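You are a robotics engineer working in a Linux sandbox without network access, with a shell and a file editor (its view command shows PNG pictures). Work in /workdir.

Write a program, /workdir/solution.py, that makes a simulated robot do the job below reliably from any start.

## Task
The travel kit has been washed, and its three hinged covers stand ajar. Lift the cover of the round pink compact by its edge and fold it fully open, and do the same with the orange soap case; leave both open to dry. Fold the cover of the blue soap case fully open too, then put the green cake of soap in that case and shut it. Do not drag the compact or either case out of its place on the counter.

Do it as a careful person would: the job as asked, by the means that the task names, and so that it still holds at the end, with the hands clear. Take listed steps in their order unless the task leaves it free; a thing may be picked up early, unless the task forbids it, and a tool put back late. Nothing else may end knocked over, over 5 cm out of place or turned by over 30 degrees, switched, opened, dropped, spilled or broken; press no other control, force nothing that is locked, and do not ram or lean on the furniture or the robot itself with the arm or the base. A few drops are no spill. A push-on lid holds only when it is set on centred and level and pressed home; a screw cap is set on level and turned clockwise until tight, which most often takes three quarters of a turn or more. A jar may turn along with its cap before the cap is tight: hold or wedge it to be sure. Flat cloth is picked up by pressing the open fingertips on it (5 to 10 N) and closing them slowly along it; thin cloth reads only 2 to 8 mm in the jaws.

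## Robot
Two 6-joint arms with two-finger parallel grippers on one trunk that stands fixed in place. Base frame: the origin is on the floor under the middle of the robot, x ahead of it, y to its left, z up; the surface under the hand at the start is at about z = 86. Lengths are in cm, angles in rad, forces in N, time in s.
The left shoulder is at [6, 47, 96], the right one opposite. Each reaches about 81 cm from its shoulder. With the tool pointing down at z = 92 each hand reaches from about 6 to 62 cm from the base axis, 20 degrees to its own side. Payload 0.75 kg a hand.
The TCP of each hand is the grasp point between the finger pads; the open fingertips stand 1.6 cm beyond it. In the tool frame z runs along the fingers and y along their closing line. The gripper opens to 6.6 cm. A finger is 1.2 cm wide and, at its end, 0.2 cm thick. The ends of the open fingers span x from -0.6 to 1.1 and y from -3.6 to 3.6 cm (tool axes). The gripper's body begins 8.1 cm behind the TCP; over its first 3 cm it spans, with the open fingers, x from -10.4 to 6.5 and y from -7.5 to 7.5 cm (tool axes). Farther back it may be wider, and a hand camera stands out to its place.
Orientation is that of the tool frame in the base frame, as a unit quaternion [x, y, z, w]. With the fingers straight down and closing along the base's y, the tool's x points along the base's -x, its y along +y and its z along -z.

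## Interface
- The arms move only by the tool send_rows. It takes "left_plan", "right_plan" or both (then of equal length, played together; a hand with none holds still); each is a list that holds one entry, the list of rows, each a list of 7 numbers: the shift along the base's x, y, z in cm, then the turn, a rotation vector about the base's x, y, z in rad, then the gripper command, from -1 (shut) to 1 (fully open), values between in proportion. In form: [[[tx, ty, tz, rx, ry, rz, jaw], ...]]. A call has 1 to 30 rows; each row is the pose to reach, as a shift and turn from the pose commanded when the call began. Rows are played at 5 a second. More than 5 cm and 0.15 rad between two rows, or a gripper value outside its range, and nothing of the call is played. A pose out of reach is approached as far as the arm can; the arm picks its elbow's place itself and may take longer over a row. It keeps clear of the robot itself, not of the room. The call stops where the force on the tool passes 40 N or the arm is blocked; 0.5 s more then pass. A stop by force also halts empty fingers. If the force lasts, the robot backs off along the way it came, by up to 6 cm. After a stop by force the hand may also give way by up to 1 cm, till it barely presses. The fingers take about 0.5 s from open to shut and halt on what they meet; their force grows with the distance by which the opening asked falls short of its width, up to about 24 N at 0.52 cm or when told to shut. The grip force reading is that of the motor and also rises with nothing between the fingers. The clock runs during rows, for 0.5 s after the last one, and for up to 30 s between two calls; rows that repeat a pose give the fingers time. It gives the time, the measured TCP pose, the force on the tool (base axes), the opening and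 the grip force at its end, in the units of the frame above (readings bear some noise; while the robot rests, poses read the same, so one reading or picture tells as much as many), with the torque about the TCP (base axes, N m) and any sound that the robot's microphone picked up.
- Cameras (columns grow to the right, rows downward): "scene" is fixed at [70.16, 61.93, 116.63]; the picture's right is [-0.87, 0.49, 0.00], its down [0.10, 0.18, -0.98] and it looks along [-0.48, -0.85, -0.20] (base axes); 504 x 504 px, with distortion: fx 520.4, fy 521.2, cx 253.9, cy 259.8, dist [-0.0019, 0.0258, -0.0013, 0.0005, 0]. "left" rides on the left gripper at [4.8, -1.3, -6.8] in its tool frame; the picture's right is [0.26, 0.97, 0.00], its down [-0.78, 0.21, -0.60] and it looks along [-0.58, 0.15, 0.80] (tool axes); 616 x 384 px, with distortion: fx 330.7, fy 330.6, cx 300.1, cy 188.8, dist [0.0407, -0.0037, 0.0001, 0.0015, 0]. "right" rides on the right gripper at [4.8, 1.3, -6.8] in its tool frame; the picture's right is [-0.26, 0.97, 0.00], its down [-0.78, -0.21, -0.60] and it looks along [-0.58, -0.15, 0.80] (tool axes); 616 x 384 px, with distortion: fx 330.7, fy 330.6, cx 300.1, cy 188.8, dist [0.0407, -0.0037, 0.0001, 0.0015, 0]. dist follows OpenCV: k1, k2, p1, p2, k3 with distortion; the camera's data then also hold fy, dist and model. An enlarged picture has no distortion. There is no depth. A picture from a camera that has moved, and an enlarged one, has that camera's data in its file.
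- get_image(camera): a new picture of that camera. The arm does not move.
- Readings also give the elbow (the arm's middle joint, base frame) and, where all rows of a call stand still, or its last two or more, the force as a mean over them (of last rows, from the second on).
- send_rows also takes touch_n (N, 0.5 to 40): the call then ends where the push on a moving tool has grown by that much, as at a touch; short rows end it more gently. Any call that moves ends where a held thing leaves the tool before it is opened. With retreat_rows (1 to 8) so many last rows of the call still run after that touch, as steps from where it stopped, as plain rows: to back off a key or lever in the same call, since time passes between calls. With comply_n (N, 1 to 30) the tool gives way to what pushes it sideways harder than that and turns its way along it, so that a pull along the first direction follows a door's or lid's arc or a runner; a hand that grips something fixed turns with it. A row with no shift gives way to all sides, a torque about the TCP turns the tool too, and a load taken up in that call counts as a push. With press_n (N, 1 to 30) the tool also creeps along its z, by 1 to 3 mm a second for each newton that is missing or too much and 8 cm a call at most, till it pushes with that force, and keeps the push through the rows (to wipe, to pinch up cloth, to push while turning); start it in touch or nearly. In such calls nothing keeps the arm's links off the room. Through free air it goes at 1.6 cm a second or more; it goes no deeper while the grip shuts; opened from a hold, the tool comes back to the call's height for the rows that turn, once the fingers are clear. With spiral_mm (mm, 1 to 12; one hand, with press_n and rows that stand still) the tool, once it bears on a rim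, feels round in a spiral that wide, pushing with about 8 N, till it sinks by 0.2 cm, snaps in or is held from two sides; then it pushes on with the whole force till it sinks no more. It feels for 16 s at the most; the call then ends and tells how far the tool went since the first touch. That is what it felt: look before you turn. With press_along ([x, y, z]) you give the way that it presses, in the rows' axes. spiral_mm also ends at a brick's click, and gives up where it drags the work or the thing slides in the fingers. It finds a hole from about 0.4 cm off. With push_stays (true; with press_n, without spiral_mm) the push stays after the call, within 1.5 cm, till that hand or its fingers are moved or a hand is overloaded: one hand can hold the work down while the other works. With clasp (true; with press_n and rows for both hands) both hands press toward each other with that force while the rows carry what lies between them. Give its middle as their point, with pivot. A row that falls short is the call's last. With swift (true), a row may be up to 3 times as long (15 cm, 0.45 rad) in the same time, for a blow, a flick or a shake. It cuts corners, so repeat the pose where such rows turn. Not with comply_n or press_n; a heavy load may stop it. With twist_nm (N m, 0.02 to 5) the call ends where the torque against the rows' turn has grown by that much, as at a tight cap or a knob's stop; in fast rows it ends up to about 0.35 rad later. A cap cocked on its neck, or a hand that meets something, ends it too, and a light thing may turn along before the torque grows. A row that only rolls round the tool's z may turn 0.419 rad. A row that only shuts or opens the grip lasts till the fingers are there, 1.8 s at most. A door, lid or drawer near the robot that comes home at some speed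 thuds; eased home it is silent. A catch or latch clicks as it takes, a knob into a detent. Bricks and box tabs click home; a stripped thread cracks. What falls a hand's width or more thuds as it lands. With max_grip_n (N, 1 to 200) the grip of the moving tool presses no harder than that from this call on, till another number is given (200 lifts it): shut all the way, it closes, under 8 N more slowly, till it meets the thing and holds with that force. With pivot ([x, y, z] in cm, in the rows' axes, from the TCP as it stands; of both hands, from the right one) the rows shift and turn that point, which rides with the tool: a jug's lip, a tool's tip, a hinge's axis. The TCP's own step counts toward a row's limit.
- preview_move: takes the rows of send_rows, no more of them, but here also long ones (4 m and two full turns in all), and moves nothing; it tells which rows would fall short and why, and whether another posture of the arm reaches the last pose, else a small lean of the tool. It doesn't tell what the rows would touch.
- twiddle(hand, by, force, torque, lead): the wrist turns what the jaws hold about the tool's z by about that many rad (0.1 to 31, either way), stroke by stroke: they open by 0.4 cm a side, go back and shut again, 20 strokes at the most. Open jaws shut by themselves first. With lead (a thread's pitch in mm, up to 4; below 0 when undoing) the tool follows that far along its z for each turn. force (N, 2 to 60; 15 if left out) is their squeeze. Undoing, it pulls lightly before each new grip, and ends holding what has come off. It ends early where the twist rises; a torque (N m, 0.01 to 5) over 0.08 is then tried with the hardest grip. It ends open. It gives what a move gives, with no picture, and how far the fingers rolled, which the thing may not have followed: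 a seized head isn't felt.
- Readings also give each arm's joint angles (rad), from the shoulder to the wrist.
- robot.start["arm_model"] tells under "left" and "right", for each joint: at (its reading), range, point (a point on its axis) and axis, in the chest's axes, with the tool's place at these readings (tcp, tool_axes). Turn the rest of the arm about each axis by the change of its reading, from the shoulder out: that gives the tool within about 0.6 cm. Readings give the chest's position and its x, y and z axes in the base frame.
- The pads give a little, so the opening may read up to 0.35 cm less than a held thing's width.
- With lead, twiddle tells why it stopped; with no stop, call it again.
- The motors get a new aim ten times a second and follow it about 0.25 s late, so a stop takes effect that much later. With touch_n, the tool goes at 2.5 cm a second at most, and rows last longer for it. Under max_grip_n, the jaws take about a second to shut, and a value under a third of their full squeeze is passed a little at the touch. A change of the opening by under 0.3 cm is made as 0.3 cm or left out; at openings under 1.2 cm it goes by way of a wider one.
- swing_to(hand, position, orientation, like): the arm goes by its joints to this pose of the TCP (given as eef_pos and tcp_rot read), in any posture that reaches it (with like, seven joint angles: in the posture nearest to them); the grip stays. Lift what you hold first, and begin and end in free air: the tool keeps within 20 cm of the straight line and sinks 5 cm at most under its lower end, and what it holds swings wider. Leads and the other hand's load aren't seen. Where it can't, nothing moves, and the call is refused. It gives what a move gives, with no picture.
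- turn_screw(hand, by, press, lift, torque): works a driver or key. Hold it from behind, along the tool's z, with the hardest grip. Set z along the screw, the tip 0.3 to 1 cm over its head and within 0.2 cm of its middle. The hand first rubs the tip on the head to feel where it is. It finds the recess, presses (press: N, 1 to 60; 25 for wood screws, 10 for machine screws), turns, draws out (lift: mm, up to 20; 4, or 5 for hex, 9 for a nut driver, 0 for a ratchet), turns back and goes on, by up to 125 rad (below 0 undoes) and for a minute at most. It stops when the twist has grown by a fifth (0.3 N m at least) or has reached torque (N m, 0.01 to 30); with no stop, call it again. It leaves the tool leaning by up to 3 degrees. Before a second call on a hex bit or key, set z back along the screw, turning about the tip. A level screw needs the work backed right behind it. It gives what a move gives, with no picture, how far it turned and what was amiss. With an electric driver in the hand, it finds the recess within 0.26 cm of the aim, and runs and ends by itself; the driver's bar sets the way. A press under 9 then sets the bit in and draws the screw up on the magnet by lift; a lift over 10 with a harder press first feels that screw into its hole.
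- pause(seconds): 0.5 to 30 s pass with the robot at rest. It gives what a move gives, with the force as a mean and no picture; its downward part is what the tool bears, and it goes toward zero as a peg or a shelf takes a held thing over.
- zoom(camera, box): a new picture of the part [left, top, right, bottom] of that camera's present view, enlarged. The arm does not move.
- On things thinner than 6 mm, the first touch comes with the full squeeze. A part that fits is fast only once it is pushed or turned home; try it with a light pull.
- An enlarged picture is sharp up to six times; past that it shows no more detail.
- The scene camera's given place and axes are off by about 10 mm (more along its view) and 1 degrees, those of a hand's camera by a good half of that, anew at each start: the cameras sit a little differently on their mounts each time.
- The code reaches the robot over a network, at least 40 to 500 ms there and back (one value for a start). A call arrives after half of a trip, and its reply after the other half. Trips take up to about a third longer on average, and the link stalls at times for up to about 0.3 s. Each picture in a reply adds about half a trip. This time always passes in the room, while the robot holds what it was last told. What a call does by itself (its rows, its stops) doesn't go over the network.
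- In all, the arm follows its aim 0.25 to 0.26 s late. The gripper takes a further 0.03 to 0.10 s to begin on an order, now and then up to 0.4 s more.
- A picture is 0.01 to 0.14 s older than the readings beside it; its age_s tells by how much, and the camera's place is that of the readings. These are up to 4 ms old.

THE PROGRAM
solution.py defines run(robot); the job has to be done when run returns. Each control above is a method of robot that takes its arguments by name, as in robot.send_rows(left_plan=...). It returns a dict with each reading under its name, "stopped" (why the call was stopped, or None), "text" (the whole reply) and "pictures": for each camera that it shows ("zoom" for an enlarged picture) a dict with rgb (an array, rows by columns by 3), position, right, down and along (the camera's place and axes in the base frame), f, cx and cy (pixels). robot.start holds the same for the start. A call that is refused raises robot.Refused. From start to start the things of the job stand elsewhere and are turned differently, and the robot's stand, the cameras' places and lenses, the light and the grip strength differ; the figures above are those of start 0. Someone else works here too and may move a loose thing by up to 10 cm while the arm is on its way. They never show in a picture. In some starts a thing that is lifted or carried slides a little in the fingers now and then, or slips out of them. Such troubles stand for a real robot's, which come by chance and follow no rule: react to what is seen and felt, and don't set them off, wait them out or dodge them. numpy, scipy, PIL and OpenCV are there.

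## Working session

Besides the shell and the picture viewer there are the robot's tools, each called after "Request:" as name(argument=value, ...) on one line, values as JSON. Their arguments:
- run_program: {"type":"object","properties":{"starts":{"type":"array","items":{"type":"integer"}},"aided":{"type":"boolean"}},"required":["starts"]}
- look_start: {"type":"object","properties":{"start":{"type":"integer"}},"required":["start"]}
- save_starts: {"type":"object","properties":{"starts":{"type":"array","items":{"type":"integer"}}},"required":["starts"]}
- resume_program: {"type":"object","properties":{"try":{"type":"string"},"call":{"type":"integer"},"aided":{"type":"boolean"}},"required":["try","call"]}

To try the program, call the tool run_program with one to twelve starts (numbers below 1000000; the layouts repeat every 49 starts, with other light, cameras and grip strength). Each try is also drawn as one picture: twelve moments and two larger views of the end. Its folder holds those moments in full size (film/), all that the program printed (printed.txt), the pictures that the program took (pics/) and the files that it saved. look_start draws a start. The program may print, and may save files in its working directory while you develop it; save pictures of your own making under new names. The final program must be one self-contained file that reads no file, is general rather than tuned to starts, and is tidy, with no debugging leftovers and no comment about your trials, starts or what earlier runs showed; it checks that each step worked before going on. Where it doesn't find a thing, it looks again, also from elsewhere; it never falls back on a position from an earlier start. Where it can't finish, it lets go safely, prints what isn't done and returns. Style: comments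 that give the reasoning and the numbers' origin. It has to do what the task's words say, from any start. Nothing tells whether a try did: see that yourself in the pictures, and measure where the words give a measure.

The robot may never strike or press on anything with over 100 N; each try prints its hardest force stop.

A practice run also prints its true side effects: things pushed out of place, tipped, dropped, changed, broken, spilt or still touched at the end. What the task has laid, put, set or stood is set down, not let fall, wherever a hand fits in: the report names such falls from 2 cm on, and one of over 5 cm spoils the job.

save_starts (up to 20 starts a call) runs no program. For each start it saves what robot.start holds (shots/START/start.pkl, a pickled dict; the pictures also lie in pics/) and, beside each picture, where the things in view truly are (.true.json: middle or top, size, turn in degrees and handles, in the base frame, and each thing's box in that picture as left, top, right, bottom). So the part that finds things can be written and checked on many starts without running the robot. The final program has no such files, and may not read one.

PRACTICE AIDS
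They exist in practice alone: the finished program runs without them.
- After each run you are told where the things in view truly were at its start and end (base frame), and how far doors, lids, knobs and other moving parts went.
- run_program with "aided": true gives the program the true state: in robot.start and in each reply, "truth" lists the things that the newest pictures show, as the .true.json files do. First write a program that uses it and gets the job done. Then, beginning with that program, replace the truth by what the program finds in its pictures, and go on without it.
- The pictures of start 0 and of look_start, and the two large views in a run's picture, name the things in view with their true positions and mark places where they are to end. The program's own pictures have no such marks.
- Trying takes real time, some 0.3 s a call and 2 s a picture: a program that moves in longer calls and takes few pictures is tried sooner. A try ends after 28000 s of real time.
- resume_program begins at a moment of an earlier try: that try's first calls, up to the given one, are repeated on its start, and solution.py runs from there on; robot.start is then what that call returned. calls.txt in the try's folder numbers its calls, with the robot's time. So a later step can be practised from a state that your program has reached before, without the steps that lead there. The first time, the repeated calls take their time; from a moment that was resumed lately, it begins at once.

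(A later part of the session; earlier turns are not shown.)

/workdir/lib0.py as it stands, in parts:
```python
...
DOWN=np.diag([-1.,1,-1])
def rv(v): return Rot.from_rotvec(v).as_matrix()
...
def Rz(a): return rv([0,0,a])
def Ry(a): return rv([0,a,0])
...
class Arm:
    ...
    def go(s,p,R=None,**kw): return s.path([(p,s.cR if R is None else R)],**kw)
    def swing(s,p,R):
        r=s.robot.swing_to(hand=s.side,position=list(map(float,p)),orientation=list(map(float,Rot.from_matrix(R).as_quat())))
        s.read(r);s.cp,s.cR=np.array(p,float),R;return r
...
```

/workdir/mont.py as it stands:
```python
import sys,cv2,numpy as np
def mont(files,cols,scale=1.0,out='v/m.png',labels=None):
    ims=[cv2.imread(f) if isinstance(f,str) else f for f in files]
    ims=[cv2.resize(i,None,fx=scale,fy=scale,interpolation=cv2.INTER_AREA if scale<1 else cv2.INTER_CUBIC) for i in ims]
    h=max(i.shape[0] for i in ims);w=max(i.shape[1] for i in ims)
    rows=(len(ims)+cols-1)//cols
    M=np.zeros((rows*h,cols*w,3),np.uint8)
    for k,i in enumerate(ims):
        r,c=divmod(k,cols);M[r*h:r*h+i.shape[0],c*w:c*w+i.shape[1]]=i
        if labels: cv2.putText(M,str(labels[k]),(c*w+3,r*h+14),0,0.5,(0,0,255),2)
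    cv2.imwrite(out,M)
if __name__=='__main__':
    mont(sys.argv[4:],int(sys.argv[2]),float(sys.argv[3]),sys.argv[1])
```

View /workdir/v/m.png

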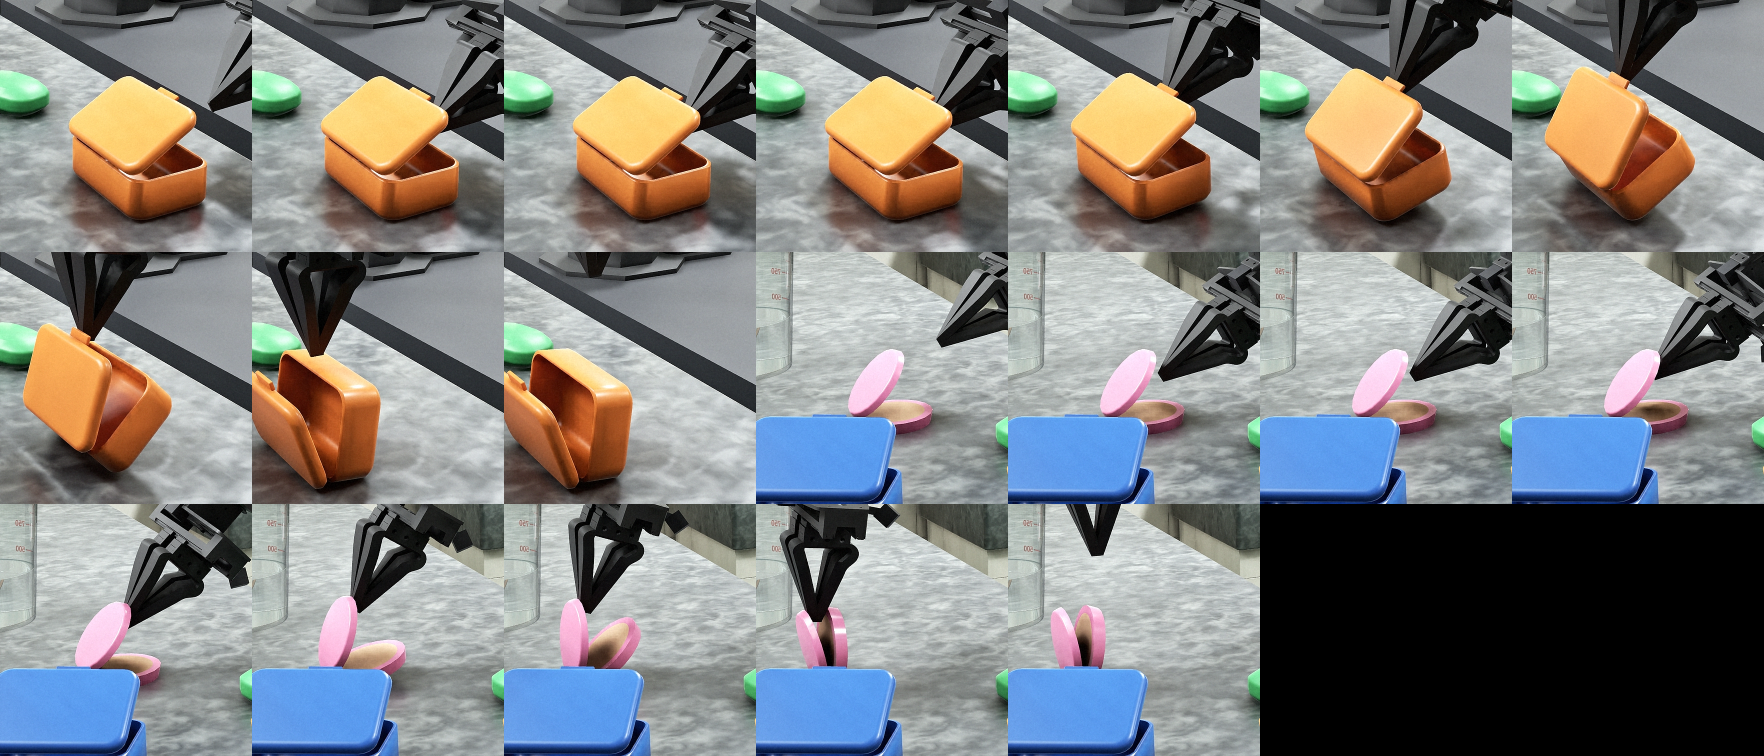

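```bash
cd /workdir; pip list 2>/dev/null | head -30
cat > kin.py <<'E'
import numpy as np
from scipy.spatial.transform import Rotation as Rot
L1,L2,L3,OFF=30.594,30.0,20.0,np.arctan2(6,30)
def _rz(a):
    c,s=np.cos(a),np.sin(a);return np.array([[c,-s,0],[s,c,0],[0,0,1]])
def _ry(a):
    c,s=np.cos(a),np.sin(a);return np.array([[c,0,s],[0,1,0],[-s,0,c]])
def fk(side,q):
    s=1 if side=='right' else -1
    if len(q)==7: q=np.delete(q,2)
    sh=np.array([6,-47*s,96.]);A=_rz(s*q[0])
    e=sh+A@_ry(q[1]+OFF)[:,2]*L1
    B=A@_ry(q[1]+q[2]);w=e+B[:,2]*L2
    R=B@_rz(s*q[3])@_ry(q[4])@_rz(s*q[5])
    return w+L3*R[:,2],R
def ik(side,p,R,flip=False):
    s=1 if side=='right' else -1
    w=p-L3*R[:,2]-np.array([6,-47*s,96.])
    az=np.arctan2(w[1],w[0]);h=np.hypot(w[0],w[1]);d=np.linalg.norm(w)
    c=np.clip((d*d-L1*L1-L2*L2)/(2*L1*L2),-1,1);b=np.arccos(c)
    up=np.arctan2(h,w[2])-np.arctan2(L2*np.sin(b),L1+L2*c)
    M=(_rz(az)@_ry(up+b)).T@R
    q5=np.arccos(np.clip(M[2,2],-1,1));q4=np.arctan2(M[1,2],M[0,2]);q6=np.arctan2(M[2,1],-M[2,0])
    if flip: q5=-q5;q4=(q4+2*np.pi)%(2*np.pi)-np.pi;q6=(q6+2*np.pi)%(2*np.pi)-np.pi
    return np.array([s*az,up-OFF,b+OFF,s*q4,q5,s*q6])
E
python3 - <<'E'
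from kin import *
import pickle
for s in (0,1,2,4):
    d=pickle.load(open(f'shots/{s}/start.pkl','rb'))
    for side in('left','right'):
        m=d['arm_model'][side]
        p,R=fk(side,np.array(m['at']));print((p-np.array(m['tcp'])-[0,0,96]).round(3),(p-d[side+'_eef_pos']).round(3),np.degrees(Rot.from_matrix(R@Rot.from_quat(d[side+'_tcp_rot']).as_matrix().T).as_rotvec()).round(2),(ik(side,p,R)-np.delete(m['at'],2)).round(4))
E
cat > exp.py <<'E'
def run(robot):
    rng=np.random.default_rng(1);log=[]
    for side,sg in(('left',1),('right',-1)):
        A=Arm(robot,side)
        for c,R0 in (([35,12*sg,104],DOWN),([52,0,104],Rz(-sg*0.7)@Ry(-0.8)@DOWN@Rz(1.0)),([28,8*sg,104],Ry(-0.8)@DOWN@Rz(-1.5))):
            c=np.array(c,float)
            A.swing(c,R0);log.append((side,'swing',A.cp,A.cR,A.p,A.R,A.q,A.F,A.r['time_s']))
            for i in range(5):
                d=rng.normal(size=3);d/=np.linalg.norm(d);w=rng.normal(size=3)*0.02*(i%2)
                if i==0:d=np.array([0,0,1.])
                for sgn in(1,-1):
                    for k in range(5):
                        A.go(A.cp+sgn*d*0.9,rv(sgn*w)@A.cR,step=0.5);log.append((side,'go',A.cp,A.cR,A.p,A.R,A.q,A.F,A.r['time_s']))
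        A.swing([30,30*sg,112],DOWN)
    pickle.dump(log,open('log.pkl','wb'))
E
cat lib0.py exp.py > solution.py
```

```text
[ 0.011 -0.04  -0.033] [ 0.001 -0.03  -0.023] [-0.   -0.03 -0.01] [ 0. -0.  0. -0.  0.  0.]
[ 0.022  0.037 -0.021] [ 0.022  0.027 -0.021] [0.01 0.07 0.01] [-0. -0.  0. -0. -0. -0.]
[ 0.017 -0.03  -0.033] [ 0.017 -0.04  -0.033] [ 0.04 -0.01 -0.09] [-0. -0.  0.  0. -0. -0.]
[ 0.022 -0.026 -0.029] [ 0.032 -0.036 -0.019] [-0.02 -0.02  0.01] [-0. -0.  0. -0. -0.  0.]
[ 0.024 -0.029 -0.021] [ 0.024 -0.039 -0.031] [0.04 0.01 0.  ] [ 0.  0. -0.  0.  0.  0.]
[ 0.027 -0.02  -0.029] [ 0.037 -0.02  -0.019] [-0.05  0.07  0.02] [ 0. -0.  0.  0.  0.  0.]
[ 0.035 -0.004 -0.014] [ 0.035 -0.004 -0.014] [ 0.06  0.07 -0.1 ] [-0.  0.  0. -0. -0. -0.]
[ 0.027  0.025 -0.015] [ 0.027  0.025 -0.005] [0.02 0.02 0.07] [ 0. -0.  0.  0. -0. -0.]
```

Request:
run_program(starts=[0,3])

```text
start 0: the program ran to its end; ended at 350 s after 308 calls; force stops 0; side effects: none; picture: runs/007_start0/film.png
truly, at the start (base frame, cm): compact lid middle [47.8, -25.0, 90.0], turned to 50.0 degrees (shut 0.0, open 125.0); soap case lid middle [57.1, -5.5, 91.5], turned to 29.8 degrees (shut 0.0, open 130.0); soap case lid middle [37.0, 8.0, 91.5], turned to 29.8 degrees (shut 0.0, open 130.0); cake of soap middle [37.7, -12.3, 87.3], turned 107.0 degrees; soap case middle [56.8, -6.1, 87.6], turned -30.0 degrees; soap case middle [36.3, 8.0, 87.6], turned -90.0 degrees; powder compact middle [46.3, -25.0, 86.5], turned -90.0 degrees; press stud middle [56.6, 16.5, 86.7], turned -96.0 degrees; press stud middle [56.5, 19.2, 86.7], turned -100.0 degrees; press stud middle [56.8, 21.8, 86.7], turned -88.0 degrees; press stud middle [59.1, 16.6, 86.7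], turned -91.0 degrees; stud tray middle [58.9, 18.0, 86.7], turned -90.0 degrees; press stud middle [59.1, 19.4, 86.7], turned -100.0 degrees; press stud middle [59.2, 21.9, 86.7], turned -99.0 degrees; tailor chalk middle [54.9, 30.9, 86.3], turned 20.0 degrees; measuring jug middle [56.2, -50.0, 93.2], turned -60.0 degrees
truly, at the end (base frame, cm): compact lid middle [47.8, -25.0, 90.0], turned to 50.0 degrees (shut 0.0, open 125.0); soap case lid middle [57.1, -5.5, 91.5], turned to 29.8 degrees (shut 0.0, open 130.0); soap case lid middle [37.0, 8.0, 91.5], turned to 29.8 degrees (shut 0.0, open 130.0); cake of soap middle [37.7, -12.3, 87.3], turned 107.0 degrees; soap case middle [56.8, -6.1, 87.6], turned -30.0 degrees; powder compact middle [46.3, -25.0, 86.5], turned -90.0 degrees; soap case middle [36.3, 8.0, 87.6], turned -90.0 degrees; tailor chalk middle [54.9, 30.9, 86.3], turned 20.0 degrees; measuring jug middle [56.2, -50.0, 93.2], turned -60.0 degrees; press stud middle [56.8, 21.8, 86.7], turned -88.0 degrees; press stud middle [56.5, 19.2, 86.7], turned -100.0 degrees; press stud middle [56.6, 16.5, 86.7], turned -96.0 degrees; press stud middle [59.2, 21.9, 86.7], turned -99.0 degrees; press stud middle [59.1, 19.4, 86.7], turned -100.0 degrees; stud tray middle [58.9, 18.0, 86.7], turned -90.0 degrees; press stud middle [59.1, 16.6, 86.7], turned -91.0 degrees
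truly, parts that move: compact lid turns from 0 (shut) to 125 (open) degrees: 50 at the start, 50 to 50 on the way, 50 at the end; soap case lid turns from 0 (shut) to 130 (open) degrees: 29.8 at the start, 29.8 to 29.8 on the way, 29.8 at the end; soap case lid turns from 0 (shut) to 130 (open) degrees: 29.8 at the start, 29.8 to 29.8 on the way, 29.8 at the end; press lever turns from 0 (shut) to 38 (open) degrees: -0 at the start, -0 to -0 on the way, -0 at the end; press ram slides from 0 (shut) to 38 (open) mm: 0 at the start, 0 to 0 on the way, 0 at the end

start 3: the program ran to its end; ended at 320 s after 308 calls; force stops 0; side effects: none; picture: runs/007_start3/film.png
truly, at the start (base frame, cm): compact lid middle [46.5, -16.3, 90.0], turned to 50.0 degrees (shut 0.0, open 125.0); soap case lid middle [49.6, 3.9, 91.5], turned to 29.8 degrees (shut 0.0, open 130.0); soap case lid middle [35.7, 16.7, 91.5], turned to 29.8 degrees (shut 0.0, open 130.0); cake of soap middle [33.6, -1.1, 87.3], turned 163.0 degrees; soap case middle [50.2, 3.5, 87.6], turned 52.0 degrees; soap case middle [35.0, 16.7, 87.6], turned -90.0 degrees; folded glasses middle [51.9, -63.3, 88.1], turned -85.0 degrees; silver bangle middle [52.9, -79.3, 86.6], turned 0.0 degrees; press stud middle [51.6, 16.5, 86.7], turned -96.0 degrees; press stud middle [51.5, 19.2, 86.7], turned -100.0 degrees; press stud middle [51.8, 21.8, 86.7], turned -88.0 degrees; press stud middle [54.1, 16.6, 86.7], turned -91.0 degrees; stud tray middle [53.9, 18.0, 86.7], turned -90.0 degrees; press stud middle [54.1, 19.4, 86.7], turned -100.0 degrees; press stud middle [54.2, 21.9, 86.7], turned -99.0 degrees; tailor chalk middle [49.9, 30.9, 86.3], turned 20.0 degrees
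truly, at the end (base frame, cm): compact lid middle [46.5, -16.3, 90.0], turned to 50.0 degrees (shut 0.0, open 125.0); soap case lid middle [49.6, 3.9, 91.5], turned to 29.8 degrees (shut 0.0, open 130.0); soap case lid middle [35.7, 16.7, 91.5], turned to 29.8 degrees (shut 0.0, open 130.0); cake of soap middle [33.6, -1.1, 87.3], turned 163.0 degrees; soap case middle [50.2, 3.5, 87.6], turned 52.0 degrees; soap case middle [35.0, 16.7, 87.6], turned -90.0 degrees; powder compact middle [45.0, -16.3, 86.5], turned -90.0 degrees; tailor chalk middle [49.9, 30.9, 86.3], turned 20.0 degrees; measuring jug middle [54.9, -41.3, 93.2], turned -60.0 degrees; press stud middle [51.8, 21.8, 86.7], turned -88.0 degrees; thimble middle [48.9, 45.0, 87.1], turned 0.0 degrees; press stud middle [51.5, 19.2, 86.7], turned -100.0 degrees; press stud middle [51.6, 16.5, 86.7], turned -96.0 degrees; press stud middle [54.2, 21.9, 86.7], turned -99.0 degrees; press stud middle [54.1, 19.4, 86.7], turned -100.0 degrees; stud tray middle [53.9, 18.0, 86.7], turned -90.0 degrees
truly, parts that move: compact lid turns from 0 (shut) to 125 (open) degrees: 50 at the start, 50 to 50 on the way, 50 at the end; soap case lid turns from 0 (shut) to 130 (open) degrees: 29.8 at the start, 29.8 to 29.8 on the way, 29.8 at the end; soap case lid turns from 0 (shut) to 130 (open) degrees: 29.8 at the start, 29.8 to 29.8 on the way, 29.8 at the end
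```

```bash
cd /workdir; sed -i 's/30.594,30.0,20.0/30.594,30.0,19.97/' kin.py; python3 -c "import matplotlib" ; cat > plot.py <<'E'
import cv2,numpy as np
COL=[(200,0,0),(0,0,220),(0,150,0),(150,0,150),(0,150,200),(100,100,100)]
def panel(series,w=900,h=150,title='',xy=False):
    im=np.full((h,w,3),255,np.uint8)
    S=[(np.arange(len(s)),np.array(s,float)) if not xy else (np.array(s[0],float),np.array(s[1],float)) for s in series]
    x0=min(s[0].min() for s in S);x1=max(s[0].max() for s in S);y0=min(s[1].min() for s in S);y1=max(s[1].max() for s in S)
    if y1==y0:y1+=1
    f=lambda x,y:(int(45+(x-x0)/(x1-x0)*(w-50)),int(h-8-(y-y0)/(y1-y0)*(h-16)))
    if y0<0<y1: cv2.line(im,f(x0,0),f(x1,0),(190,190,190))
    for k,(x,y) in enumerate(S):
        P=[f(a,b) for a,b in zip(x,y)]
        for p in P: cv2.circle(im,p,1,COL[k%6],-1)
        if not xy: cv2.polylines(im,[np.array(P)],False,COL[k%6])
    cv2.putText(im,f'{y1:.2f}',(0,12),0,.4,(0,0,0));cv2.putText(im,f'{y0:.2f}',(0,h-4),0,.4,(0,0,0));cv2.putText(im,title+(f' x {x0:.2f}..{x1:.2f}' if xy else ''),(60,12),0,.4,(0,0,0))
    cv2.rectangle(im,(0,0),(w-1,h-1),(0,0,0))
    return im
E
python3 - <<'E'
from kin import *;from plot import *
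import pickle
cols=[]
for run in('007_start0','007_start3'):
    log=pickle.load(open(f'runs/{run}/log.pkl','rb'))
    qc=np.array([ik(l[0],l[2],l[3]) for l in log]);q=np.array([np.delete(l[6],2) for l in log])
    e=np.degrees(q-qc);dq=np.degrees(np.diff(qc,axis=0,prepend=qc[:1]))
    cols.append(np.vstack([panel([np.clip(e[:,j],-4,4),np.sign(dq[:,j])*0.2],title=f'joint {j}') for j in range(6)]))
    print(np.abs(e).max(0))
cv2.imwrite('v/m.png',np.hstack(cols))
E
```

```text
[  0.41341243   3.63750058   2.4768063  180.72115357 157.00656349
 180.50473765]
[  0.43603857   3.40149018   1.56928472 180.62433884 157.00656349
 180.50156982]Traceback (most recent call last):
  File "<string>", line 1, in <module>
    import matplotlib
ModuleNotFoundError: No module named 'matplotlib'
```

View /workdir/v/m.png

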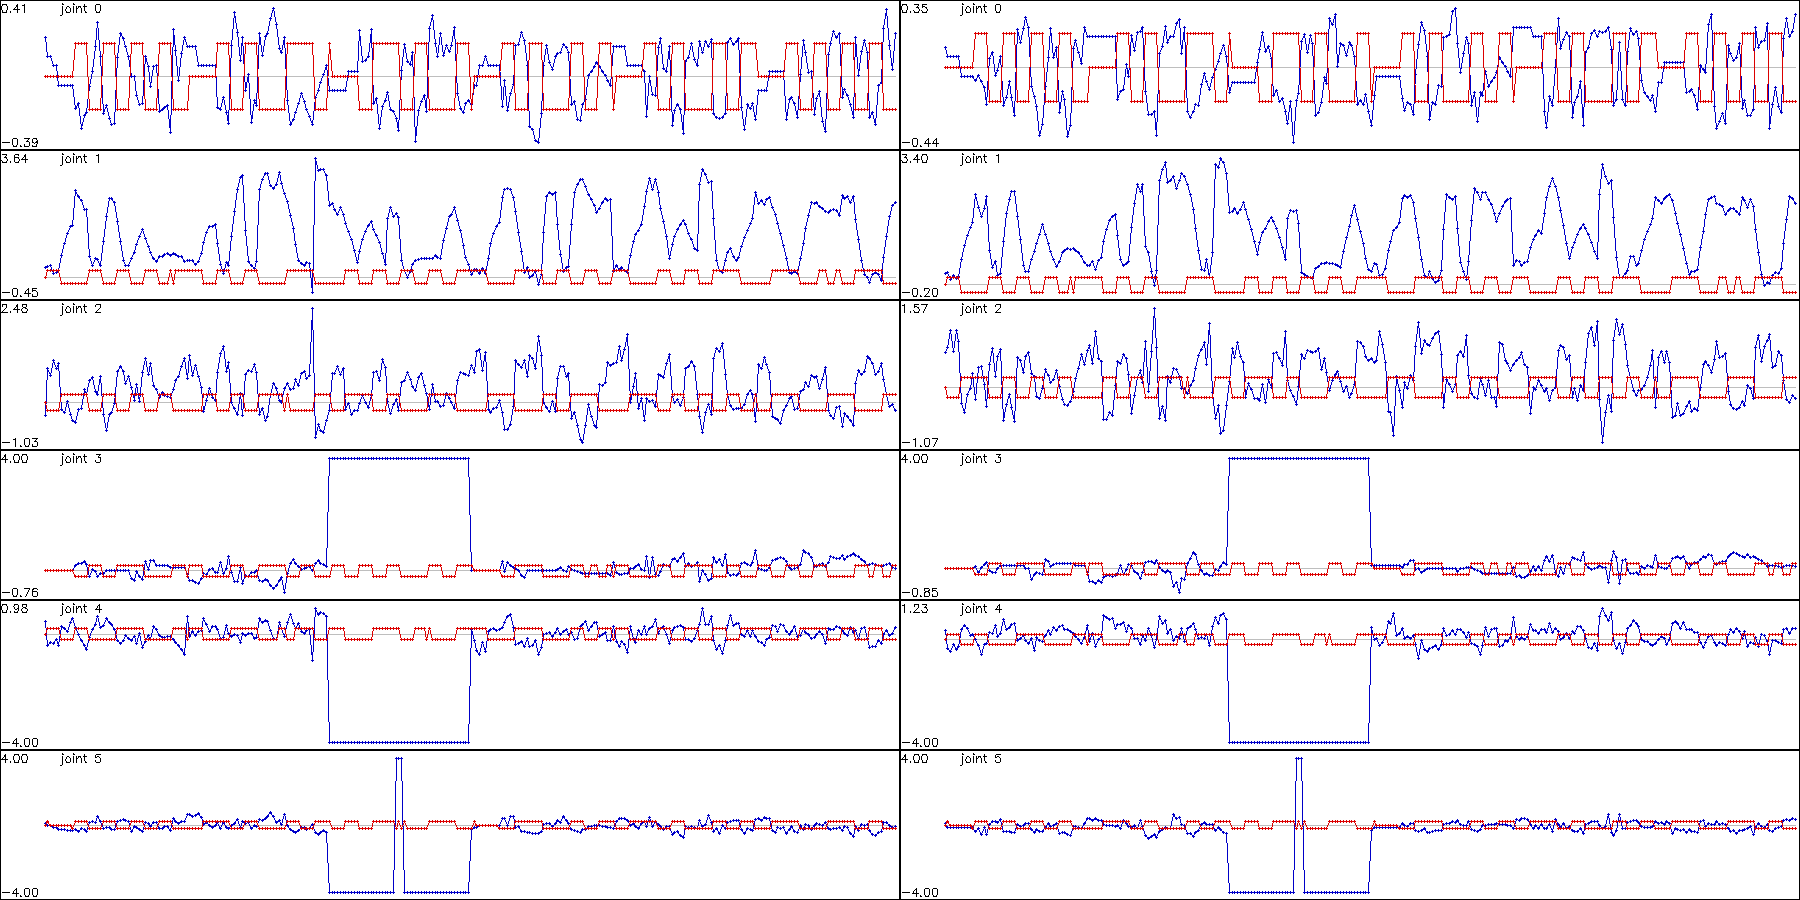

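```bash
cd /workdir; python3 - <<'E'
from kin import *;from plot import *
import pickle
ims=[]
for run in('007_start0','007_start3'):
    log=pickle.load(open(f'runs/{run}/log.pkl','rb'))
    qc=np.array([ik(l[0],l[2],l[3],l[6][5]<0) for l in log]);q=np.array([np.delete(l[6],2) for l in log])
    e=np.degrees((q-qc+np.pi)%(2*np.pi)-np.pi);dq=np.degrees(np.diff(q,axis=0,prepend=q[:1]))
    ok=np.array([l[1]=='go' for l in log]);left=np.array([l[0]=='left' for l in log])
    w=np.array([l[4]-20*l[5][:,2] for l in log]);h=np.hypot(w[:,0]-6,np.abs(w[:,1]-np.where(left,47,-47)))
    row=[]
    for j in range(3):
        for side in(left,~left):
            up=ok&side&(dq[:,j]<-0.25);dn=ok&side&(dq[:,j]>0.25)
            print(run,j,'neg %.2f±%.2f pos %.2f±%.2f'%(e[up,j].mean(),e[up,j].std(),e[dn,j].mean(),e[dn,j].std()))
        up=ok&(dq[:,j]<-0.25);dn=ok&(dq[:,j]>0.25)
        row.append(panel([(h[up],e[up,j]),(h[dn],e[dn,j])],w=600,h=300,xy=True,title=f'j{j} vs reach'))
    ims.append(np.hstack(row))
    # cartesian tracking error after removing shoulder and elbow mean
    ims.append(panel([np.array([l[4]-l[2] for l in log])[:,2],np.array([l[7][2] for l in log])/10],w=1800,h=200))
cv2.imwrite('v/m.png',np.vstack(ims))
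np.set_printoptions(precision=2,suppress=True,linewidth=150)
for i in range(0,22): print(e[i],dq[i],log[i][4]-log[i][2])
E
```

```text
007_start0 0 neg 0.18±0.10 pos -0.19±0.08
007_start0 0 neg 0.16±0.08 pos -0.19±0.10
007_start0 1 neg 2.60±0.52 pos 0.33±0.22
007_start0 1 neg 2.65±0.29 pos 0.24±0.34
007_start0 2 neg 0.77±0.33 pos -0.10±0.33
007_start0 2 neg 0.94±0.34 pos -0.24±0.31
007_start3 0 neg 0.16±0.08 pos -0.22±0.09
007_start3 0 neg 0.17±0.08 pos -0.20±0.09
007_start3 1 neg 2.51±0.51 pos 0.41±0.22
007_start3 1 neg 2.41±0.26 pos 0.32±0.19
007_start3 2 neg 0.64±0.29 pos -0.14±0.33
007_start3 2 neg 0.74±0.26 pos -0.21±0.26
[0.12 0.3  0.68 0.   0.35 0.06] [0. 0. 0. 0. 0. 0.] [-0.35  0.19 -0.54]
[ 0.06  0.33  0.79  0.   -0.35 -0.16] [-0.06  0.17 -1.83  0.    1.09 -0.23] [-0.07  0.09 -0.63]
[ 0.06  0.12  1.12  0.   -0.47 -0.16] [ 0.    0.   -1.72  0.    1.72  0.  ] [-0.15  0.18 -0.7 ]
[ 0.06  0.24  0.71  0.   -0.18 -0.16] [ 0.    0.4  -2.58  0.    2.18  0.  ] [-0.07  0.09 -0.57]
[ 0.06  0.16  1.13  0.   -0.4  -0.16] [ 0.    0.29 -1.89  0.    1.72  0.  ] [-0.09  0.11 -0.66]
[ 0.06  0.21  0.9   0.   -0.29 -0.16] [ 0.    0.52 -2.69  0.    2.12  0.  ] [-0.04  0.06 -0.59]
[-0.05  0.67 -0.31  0.    0.4  -0.16] [-0.11  0.    1.26  0.   -1.32  0.  ] [ 0.04 -0.03 -0.39]
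[-0.05  1.04 -0.49  0.    0.56 -0.16] [ 0.    0.    2.12  0.   -1.78  0.  ] [ 0.08 -0.08 -0.61]
[-0.05  1.33 -0.14  0.    0.44 -0.16] [ 0.    0.    2.52  0.   -2.01  0.  ] [ 0.07 -0.06 -1.  ]
[-0.05  1.54 -0.01  0.    0.16 -0.16] [ 0.    0.    2.18  0.   -2.12  0.  ] [ 0.08 -0.08 -1.21]
[-0.05  1.68  0.28  0.    0.18 -0.16] [ 0.    0.    2.23  0.   -1.78  0.  ] [ 0.05 -0.02 -1.45]
[-0.08  2.43 -0.24  0.07  0.02 -0.41] [ 0.11 -0.8   1.09 -0.11  0.06  0.52] [ 0.23 -0.23 -1.77]
[-0.05  2.06  0.4  -0.14 -0.25 -0.19] [ 0.17 -1.89  2.18 -0.4   0.    0.97] [ 0.19 -0.11 -1.79]
[-0.08  1.84  0.42  0.04 -0.57 -0.55] [ 0.11 -1.72  1.49  0.    0.    0.4 ] [ 0.24 -0.18 -1.61]
[-0.12  2.05  0.05  0.15 -0.19 -0.17] [ 0.11 -1.26  1.03 -0.06  0.74  1.15] [ 0.27 -0.26 -1.54]
[-0.21  2.36 -0.37  0.21 -0.14 -0.59] [ 0.06 -1.15  0.92 -0.11  0.46  0.34] [ 0.36 -0.32 -1.54]
[ 0.06  0.91  0.45 -0.08  0.27  0.  ] [ 0.11  0.   -0.52 -0.11  0.   -0.17] [-0.13  0.13 -0.92]
[ 0.09  0.46  0.76 -0.14  0.23  0.19] [-0.11  1.03 -1.09  0.11 -0.4  -0.57] [-0.19  0.24 -0.66]
[-0.05  0.63  0.22 -0.14  0.55  0.21] [-0.29  1.66 -2.01  0.17  0.   -0.74] [-0.09  0.21 -0.57]
[-0.02  0.25  0.62  0.02  0.14  0.17] [-0.11  1.15 -1.15  0.34 -0.69 -0.8 ] [-0.21  0.22 -0.55]
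[0.06 0.3  0.74 0.11 0.24 0.35] [-0.06  1.6  -1.49  0.29 -0.11 -0.57] [-0.29  0.18 -0.56]
[-0.22  1.16 -0.65  0.11  0.77 -0.39] [ 0.57  0.06  0.74  0.   -0.8   0.11] [ 0.15  0.   -0.58]
```

View /workdir/v/m.png

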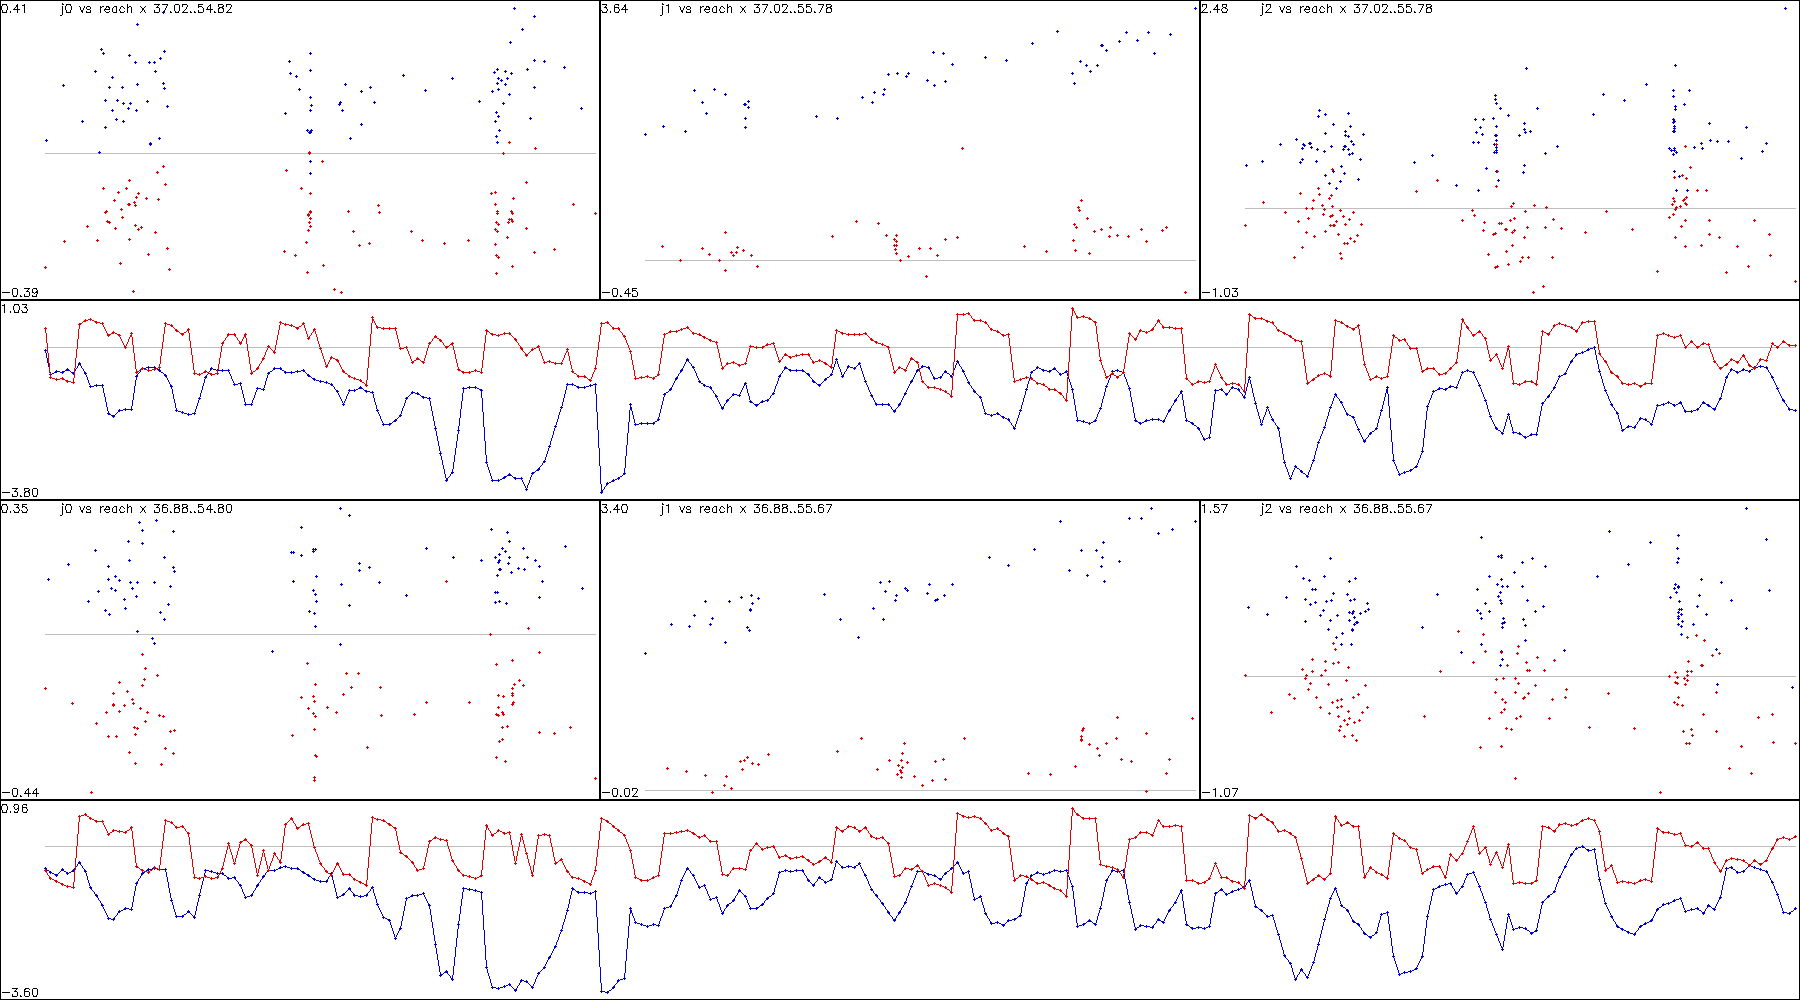

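```bash
cd /workdir
cat > exp.py <<'E'
def run(robot):
    log=[]
    cam=robot.start['pictures']['scene']
    A=Arm(robot,'left');B=Arm(robot,'right')
    def proj(p):
        d=np.array(p)-cam['position'];z=d@cam['along']
        return np.array([cam['cx']+cam['f']*(d@cam['right'])/z,cam['cy']+cam['f']*(d@cam['down'])/z]),cam['f']/z
    def zoom(p,half,tag):
        c,s=proj(p);h=half*s
        r=robot.zoom(camera='scene',box=[int(c[0]-h),int(c[1]-h),int(c[0]+h),int(c[1]+h)])
        log.append((tag,A.p,A.R,A.q,A.gap,r['pictures']['zoom']))
    P=np.array([44,16,108.]);d=P-cam['position'];az=np.arctan2(d[1],d[0])
    for tag,yaw in(('front',az+np.pi),('side',az+np.pi/2)):
        R=Rz(yaw)@DOWN
        A.go(P,R,jaw=1,hold=3)
        zoom(A.p+[0,0,4],7.5,tag+' open')
        zoom(A.p+[0,0,10],15,tag+' open wide')
        A.go(P,R,jaw=-1,hold=3)
        zoom(A.p+[0,0,3],6,tag+' shut')
    pickle.dump(log,open('hand.pkl','wb'))
    # hand camera views
    log=[]
    rng=np.random.default_rng(0)
    T=robot.start['truth']
    def view(A,target,dist,azim,tilt,roll,jaw=1):
        R=Rz(azim*D)@Ry(-tilt*D)@DOWN@Rz(roll*D)
        s=1 if A.side=='right' else -1
        look=R@np.array([-0.5,-0.13*s,0.86]);c=np.array(target)-dist*look
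        p=c-R@np.array([4.8,1.3*s,-6.8])
        A.go(p,R,jaw=jaw,hold=1)
        r=robot.get_image(camera=A.side)
        log.append((A.side,A.p,A.R,A.q,A.gap,r['pictures'][A.side],r['truth']))
    A.go([35,10,108],DOWN,jaw=1)
    B.go([25,-35,115],DOWN)
    for az,tilt,roll,dist in((0,0,0,30),(0,20,0,22),(0,45,0,24),(-60,0,0,22),(-60,20,0,20),(-60,45,0,24),(-60,0,-90,22),(-60,30,-90,22),(-60,45,90,24),(-60,20,90,22),(-60,0,140,24),(0,45,90,24),(0,45,-90,24),(0,0,0,18)):
        view(A,[36.3,8,90],dist,az,tilt,roll)
    for az,tilt,roll,dist in((-45,20,0,34),(-45,45,0,26),(-45,45,90,26),(-45,45,-90,26)):
        view(A,[56.8,-6.1,90],dist,az,tilt,roll)
    A.go(A.cp+[0,0,5]);A.go([25,30,115],DOWN)
    for tg,lst in(([46.3,-25,88.5],((0,0,0,30),(0,20,0,22),(0,45,0,26),(0,45,90,24),(0,45,-90,24),(30,0,0,18),(30,0,90,18))),([37.7,-12.3,87.3],((45,0,0,18),(17,0,0,16),(45,0,-62,16),(45,30,0,20))),([56.8,-6.1,90],((40,10,0,30),(40,35,0,26),(40,40,90,26),(40,40,-90,26)))):
        for az,tilt,roll,dist in lst: view(B,tg,dist,az,tilt,roll)
    B.go(B.cp+[0,0,5]);B.go([30,-25,108],DOWN)
    for jaw in(1,0.5,0,-0.5,-1):
        for A_ in(A,B):
            A_.go(A_.cp,jaw=jaw,hold=2);r=robot.get_image(camera=A_.side)
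            log.append((A_.side,A_.p,A_.R,A_.q,A_.gap,r['pictures'][A_.side],r['truth']))
    pickle.dump(log,open('views.pkl','wb'))
E
cat lib0.py exp.py > solution.py
```

```text
(no output)
```

Request:
run_program(starts=[0], aided=true)

```text
start 0: the program crashed; ended at 4 s after 3 calls; force stops 0; side effects: none; picture: runs/008_start0/film.png
truly, at the start (base frame, cm): compact lid middle [47.8, -25.0, 90.0], turned to 50.0 degrees (shut 0.0, open 125.0); soap case lid middle [57.1, -5.5, 91.5], turned to 29.8 degrees (shut 0.0, open 130.0); soap case lid middle [37.0, 8.0, 91.5], turned to 29.8 degrees (shut 0.0, open 130.0); cake of soap middle [37.7, -12.3, 87.3], turned 107.0 degrees; soap case middle [56.8, -6.1, 87.6], turned -30.0 degrees; soap case middle [36.3, 8.0, 87.6], turned -90.0 degrees; powder compact middle [46.3, -25.0, 86.5], turned -90.0 degrees; press stud middle [56.6, 16.5, 86.7], turned -96.0 degrees; press stud middle [56.5, 19.2, 86.7], turned -100.0 degrees; press stud middle [56.8, 21.8, 86.7], turned -88.0 degrees; press stud middle [59.1, 16.6, 86.7], turned -91.0 degrees; stud tray middle [58.9, 18.0, 86.7], turned -90.0 degrees; press stud middle [59.1, 19.4, 86.7], turned -100.0 degrees; press stud middle [59.2, 21.9, 86.7], turned -99.0 degrees; tailor chalk middle [54.9, 30.9, 86.3], turned 20.0 degrees; measuring jug middle [56.2, -50.0, 93.2], turned -60.0 degrees
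truly, at the end (base frame, cm): compact lid middle [47.8, -25.0, 90.0], turned to 50.0 degrees (shut 0.0, open 125.0); soap case lid middle [57.1, -5.5, 91.5], turned to 29.8 degrees (shut 0.0, open 130.0); soap case lid middle [37.0, 8.0, 91.5], turned to 29.8 degrees (shut 0.0, open 130.0); cake of soap middle [37.7, -12.3, 87.3], turned 107.0 degrees; soap case middle [56.8, -6.1, 87.6], turned -30.0 degrees; soap case middle [36.3, 8.0, 87.6], turned -90.0 degrees; press stud middle [56.6, 16.5, 86.7], turned -96.0 degrees; press stud middle [56.5, 19.2, 86.7], turned -100.0 degrees; press stud middle [56.8, 21.8, 86.7], turned -88.0 degrees; press stud middle [59.1, 16.6, 86.7], turned -91.0 degrees; stud tray middle [58.9, 18.0, 86.7], turned -90.0 degrees; press stud middle [59.1, 19.4, 86.7], turned -100.0 degrees; press stud middle [59.2, 21.9, 86.7], turned -99.0 degrees; tailor chalk middle [54.9, 30.9, 86.3], turned 20.0 degrees; press lever middle [72.7, 9.0, 114.3], turned to -0.0 degrees (shut 0.0, open 38.0); powder compact middle [46.3, -25.0, 86.5], turned -90.0 degrees
truly, parts that move: compact lid turns from 0 (shut) to 125 (open) degrees: 50 at the start, 50 to 50 on the way, 50 at the end; soap case lid turns from 0 (shut) to 130 (open) degrees: 29.8 at the start, 29.8 to 29.8 on the way, 29.8 at the end; soap case lid turns from 0 (shut) to 130 (open) degrees: 29.8 at the start, 29.8 to 29.8 on the way, 29.8 at the end; press lever turns from 0 (shut) to 38 (open) degrees: -0 at the start, -0 to -0 on the way, -0 at the end
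Traceback (most recent call last):
  File "solution.py", line 58, in run
    zoom(A.p+[0,0,10],15,tag+' open wide')
    ~~~~^^^^^^^^^^^^^^^^^^^^^^^^^^^^^^^^^^
  File "solution.py", line 51, in zoom
    r=robot.zoom(camera='scene',box=[int(c[0]-h),int(c[1]-h),int(c[0]+h),int(c[1]+h)])
Refused: -14 is not a number from 0 to 504
```

```bash
cd /workdir; sed -i "s/box=\[int(c\[0\]-h),int(c\[1\]-h),int(c\[0\]+h),int(c\[1\]+h)\]/box=[int(np.clip(x,0,504)) for x in (c[0]-h,c[1]-h,c[0]+h,c[1]+h)]/" exp.py; cat lib0.py exp.py > solution.py
```

```text
(no output)
```

Request:
run_program(starts=[0], aided=true)

```text
start 0: the program ran to its end; ended at 158 s after 107 calls; force stops 0; side effects: none; picture: runs/009_start0/film.png
truly, at the start (base frame, cm): compact lid middle [47.8, -25.0, 90.0], turned to 50.0 degrees (shut 0.0, open 125.0); soap case lid middle [57.1, -5.5, 91.5], turned to 29.8 degrees (shut 0.0, open 130.0); soap case lid middle [37.0, 8.0, 91.5], turned to 29.8 degrees (shut 0.0, open 130.0); cake of soap middle [37.7, -12.3, 87.3], turned 107.0 degrees; soap case middle [56.8, -6.1, 87.6], turned -30.0 degrees; soap case middle [36.3, 8.0, 87.6], turned -90.0 degrees; powder compact middle [46.3, -25.0, 86.5], turned -90.0 degrees; press stud middle [56.6, 16.5, 86.7], turned -96.0 degrees; press stud middle [56.5, 19.2, 86.7], turned -100.0 degrees; press stud middle [56.8, 21.8, 86.7], turned -88.0 degrees; press stud middle [59.1, 16.6, 86.7], turned -91.0 degrees; stud tray middle [58.9, 18.0, 86.7], turned -90.0 degrees; press stud middle [59.1, 19.4, 86.7], turned -100.0 degrees; press stud middle [59.2, 21.9, 86.7], turned -99.0 degrees; tailor chalk middle [54.9, 30.9, 86.3], turned 20.0 degrees; measuring jug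 middle [56.2, -50.0, 93.2], turned -60.0 degrees
truly, at the end (base frame, cm): compact lid middle [47.8, -25.0, 90.0], turned to 50.0 degrees (shut 0.0, open 125.0); soap case lid middle [57.1, -5.5, 91.5], turned to 29.8 degrees (shut 0.0, open 130.0); soap case lid middle [37.0, 8.0, 91.5], turned to 29.8 degrees (shut 0.0, open 130.0); cake of soap middle [37.7, -12.3, 87.3], turned 107.0 degrees; soap case middle [56.8, -6.1, 87.6], turned -30.0 degrees; soap case middle [36.3, 8.0, 87.6], turned -90.0 degrees; press stud middle [56.6, 16.5, 86.7], turned -96.0 degrees; press stud middle [59.1, 16.6, 86.7], turned -91.0 degrees; press stud middle [56.5, 19.2, 86.7], turned -100.0 degrees; powder compact middle [46.3, -25.0, 86.5], turned -90.0 degrees; stud tray middle [58.9, 18.0, 86.7], turned -90.0 degrees; press lever middle [72.7, 9.0, 114.3], turned to -0.0 degrees (shut 0.0, open 38.0); press stud middle [59.1, 19.4, 86.7], turned -100.0 degrees; press stud middle [56.8, 21.8, 86.7], turned -88.0 degrees; press stud middle [59.2, 21.9, 86.7], turned -99.0 degrees; measuring jug middle [56.2, -50.0, 93.2], turned -60.0 degrees
truly, parts that move: compact lid turns from 0 (shut) to 125 (open) degrees: 50 at the start, 50 to 50 on the way, 50 at the end; soap case lid turns from 0 (shut) to 130 (open) degrees: 29.8 at the start, 29.8 to 29.8 on the way, 29.8 at the end; soap case lid turns from 0 (shut) to 130 (open) degrees: 29.8 at the start, 29.8 to 29.8 on the way, 29.8 at the end; press lever turns from 0 (shut) to 38 (open) degrees: -0 at the start, -0 to -0 on the way, -0 at the end; press ram slides from 0 (shut) to 38 (open) mm: 0 at the start, 0 to 0 on the way, 0 at the end
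```

```bash
cd /workdir; python3 - <<'E'
import pickle,cv2,numpy as np
from mont import *
H=pickle.load(open('runs/009_start0/hand.pkl','rb'))
ims=[]
for tag,p,R,q,gap,pic in H:
    im=(255*(pic['rgb'][...,::-1]/255.)**0.55).astype(np.uint8).copy()
    def pr(x):
        d=p+R@np.array(x,float)-pic['position'];z=d@pic['along']
        return int(pic['cx']+pic['f']*(d@pic['right'])/z),int(pic['cy']+pic['f']*(d@pic['down'])/z)
    ax=1 if 'front' in tag else 0
    st=1 if 'wide' not in tag else 2
    for a in range(-12,13,st):
        for z in range(-22,3,st):
            x=[0,0,z];x[ax]=a
            cv2.circle(im,pr(x),3 if a==0 and z==0 else 1,(0,0,255) if a<=0 else (0,200,0),-1)
    ims.append(im)
mont(ims,3,1.25,'v/m.png',[h[0] for h in H])
E
```

```text
(no output)
```

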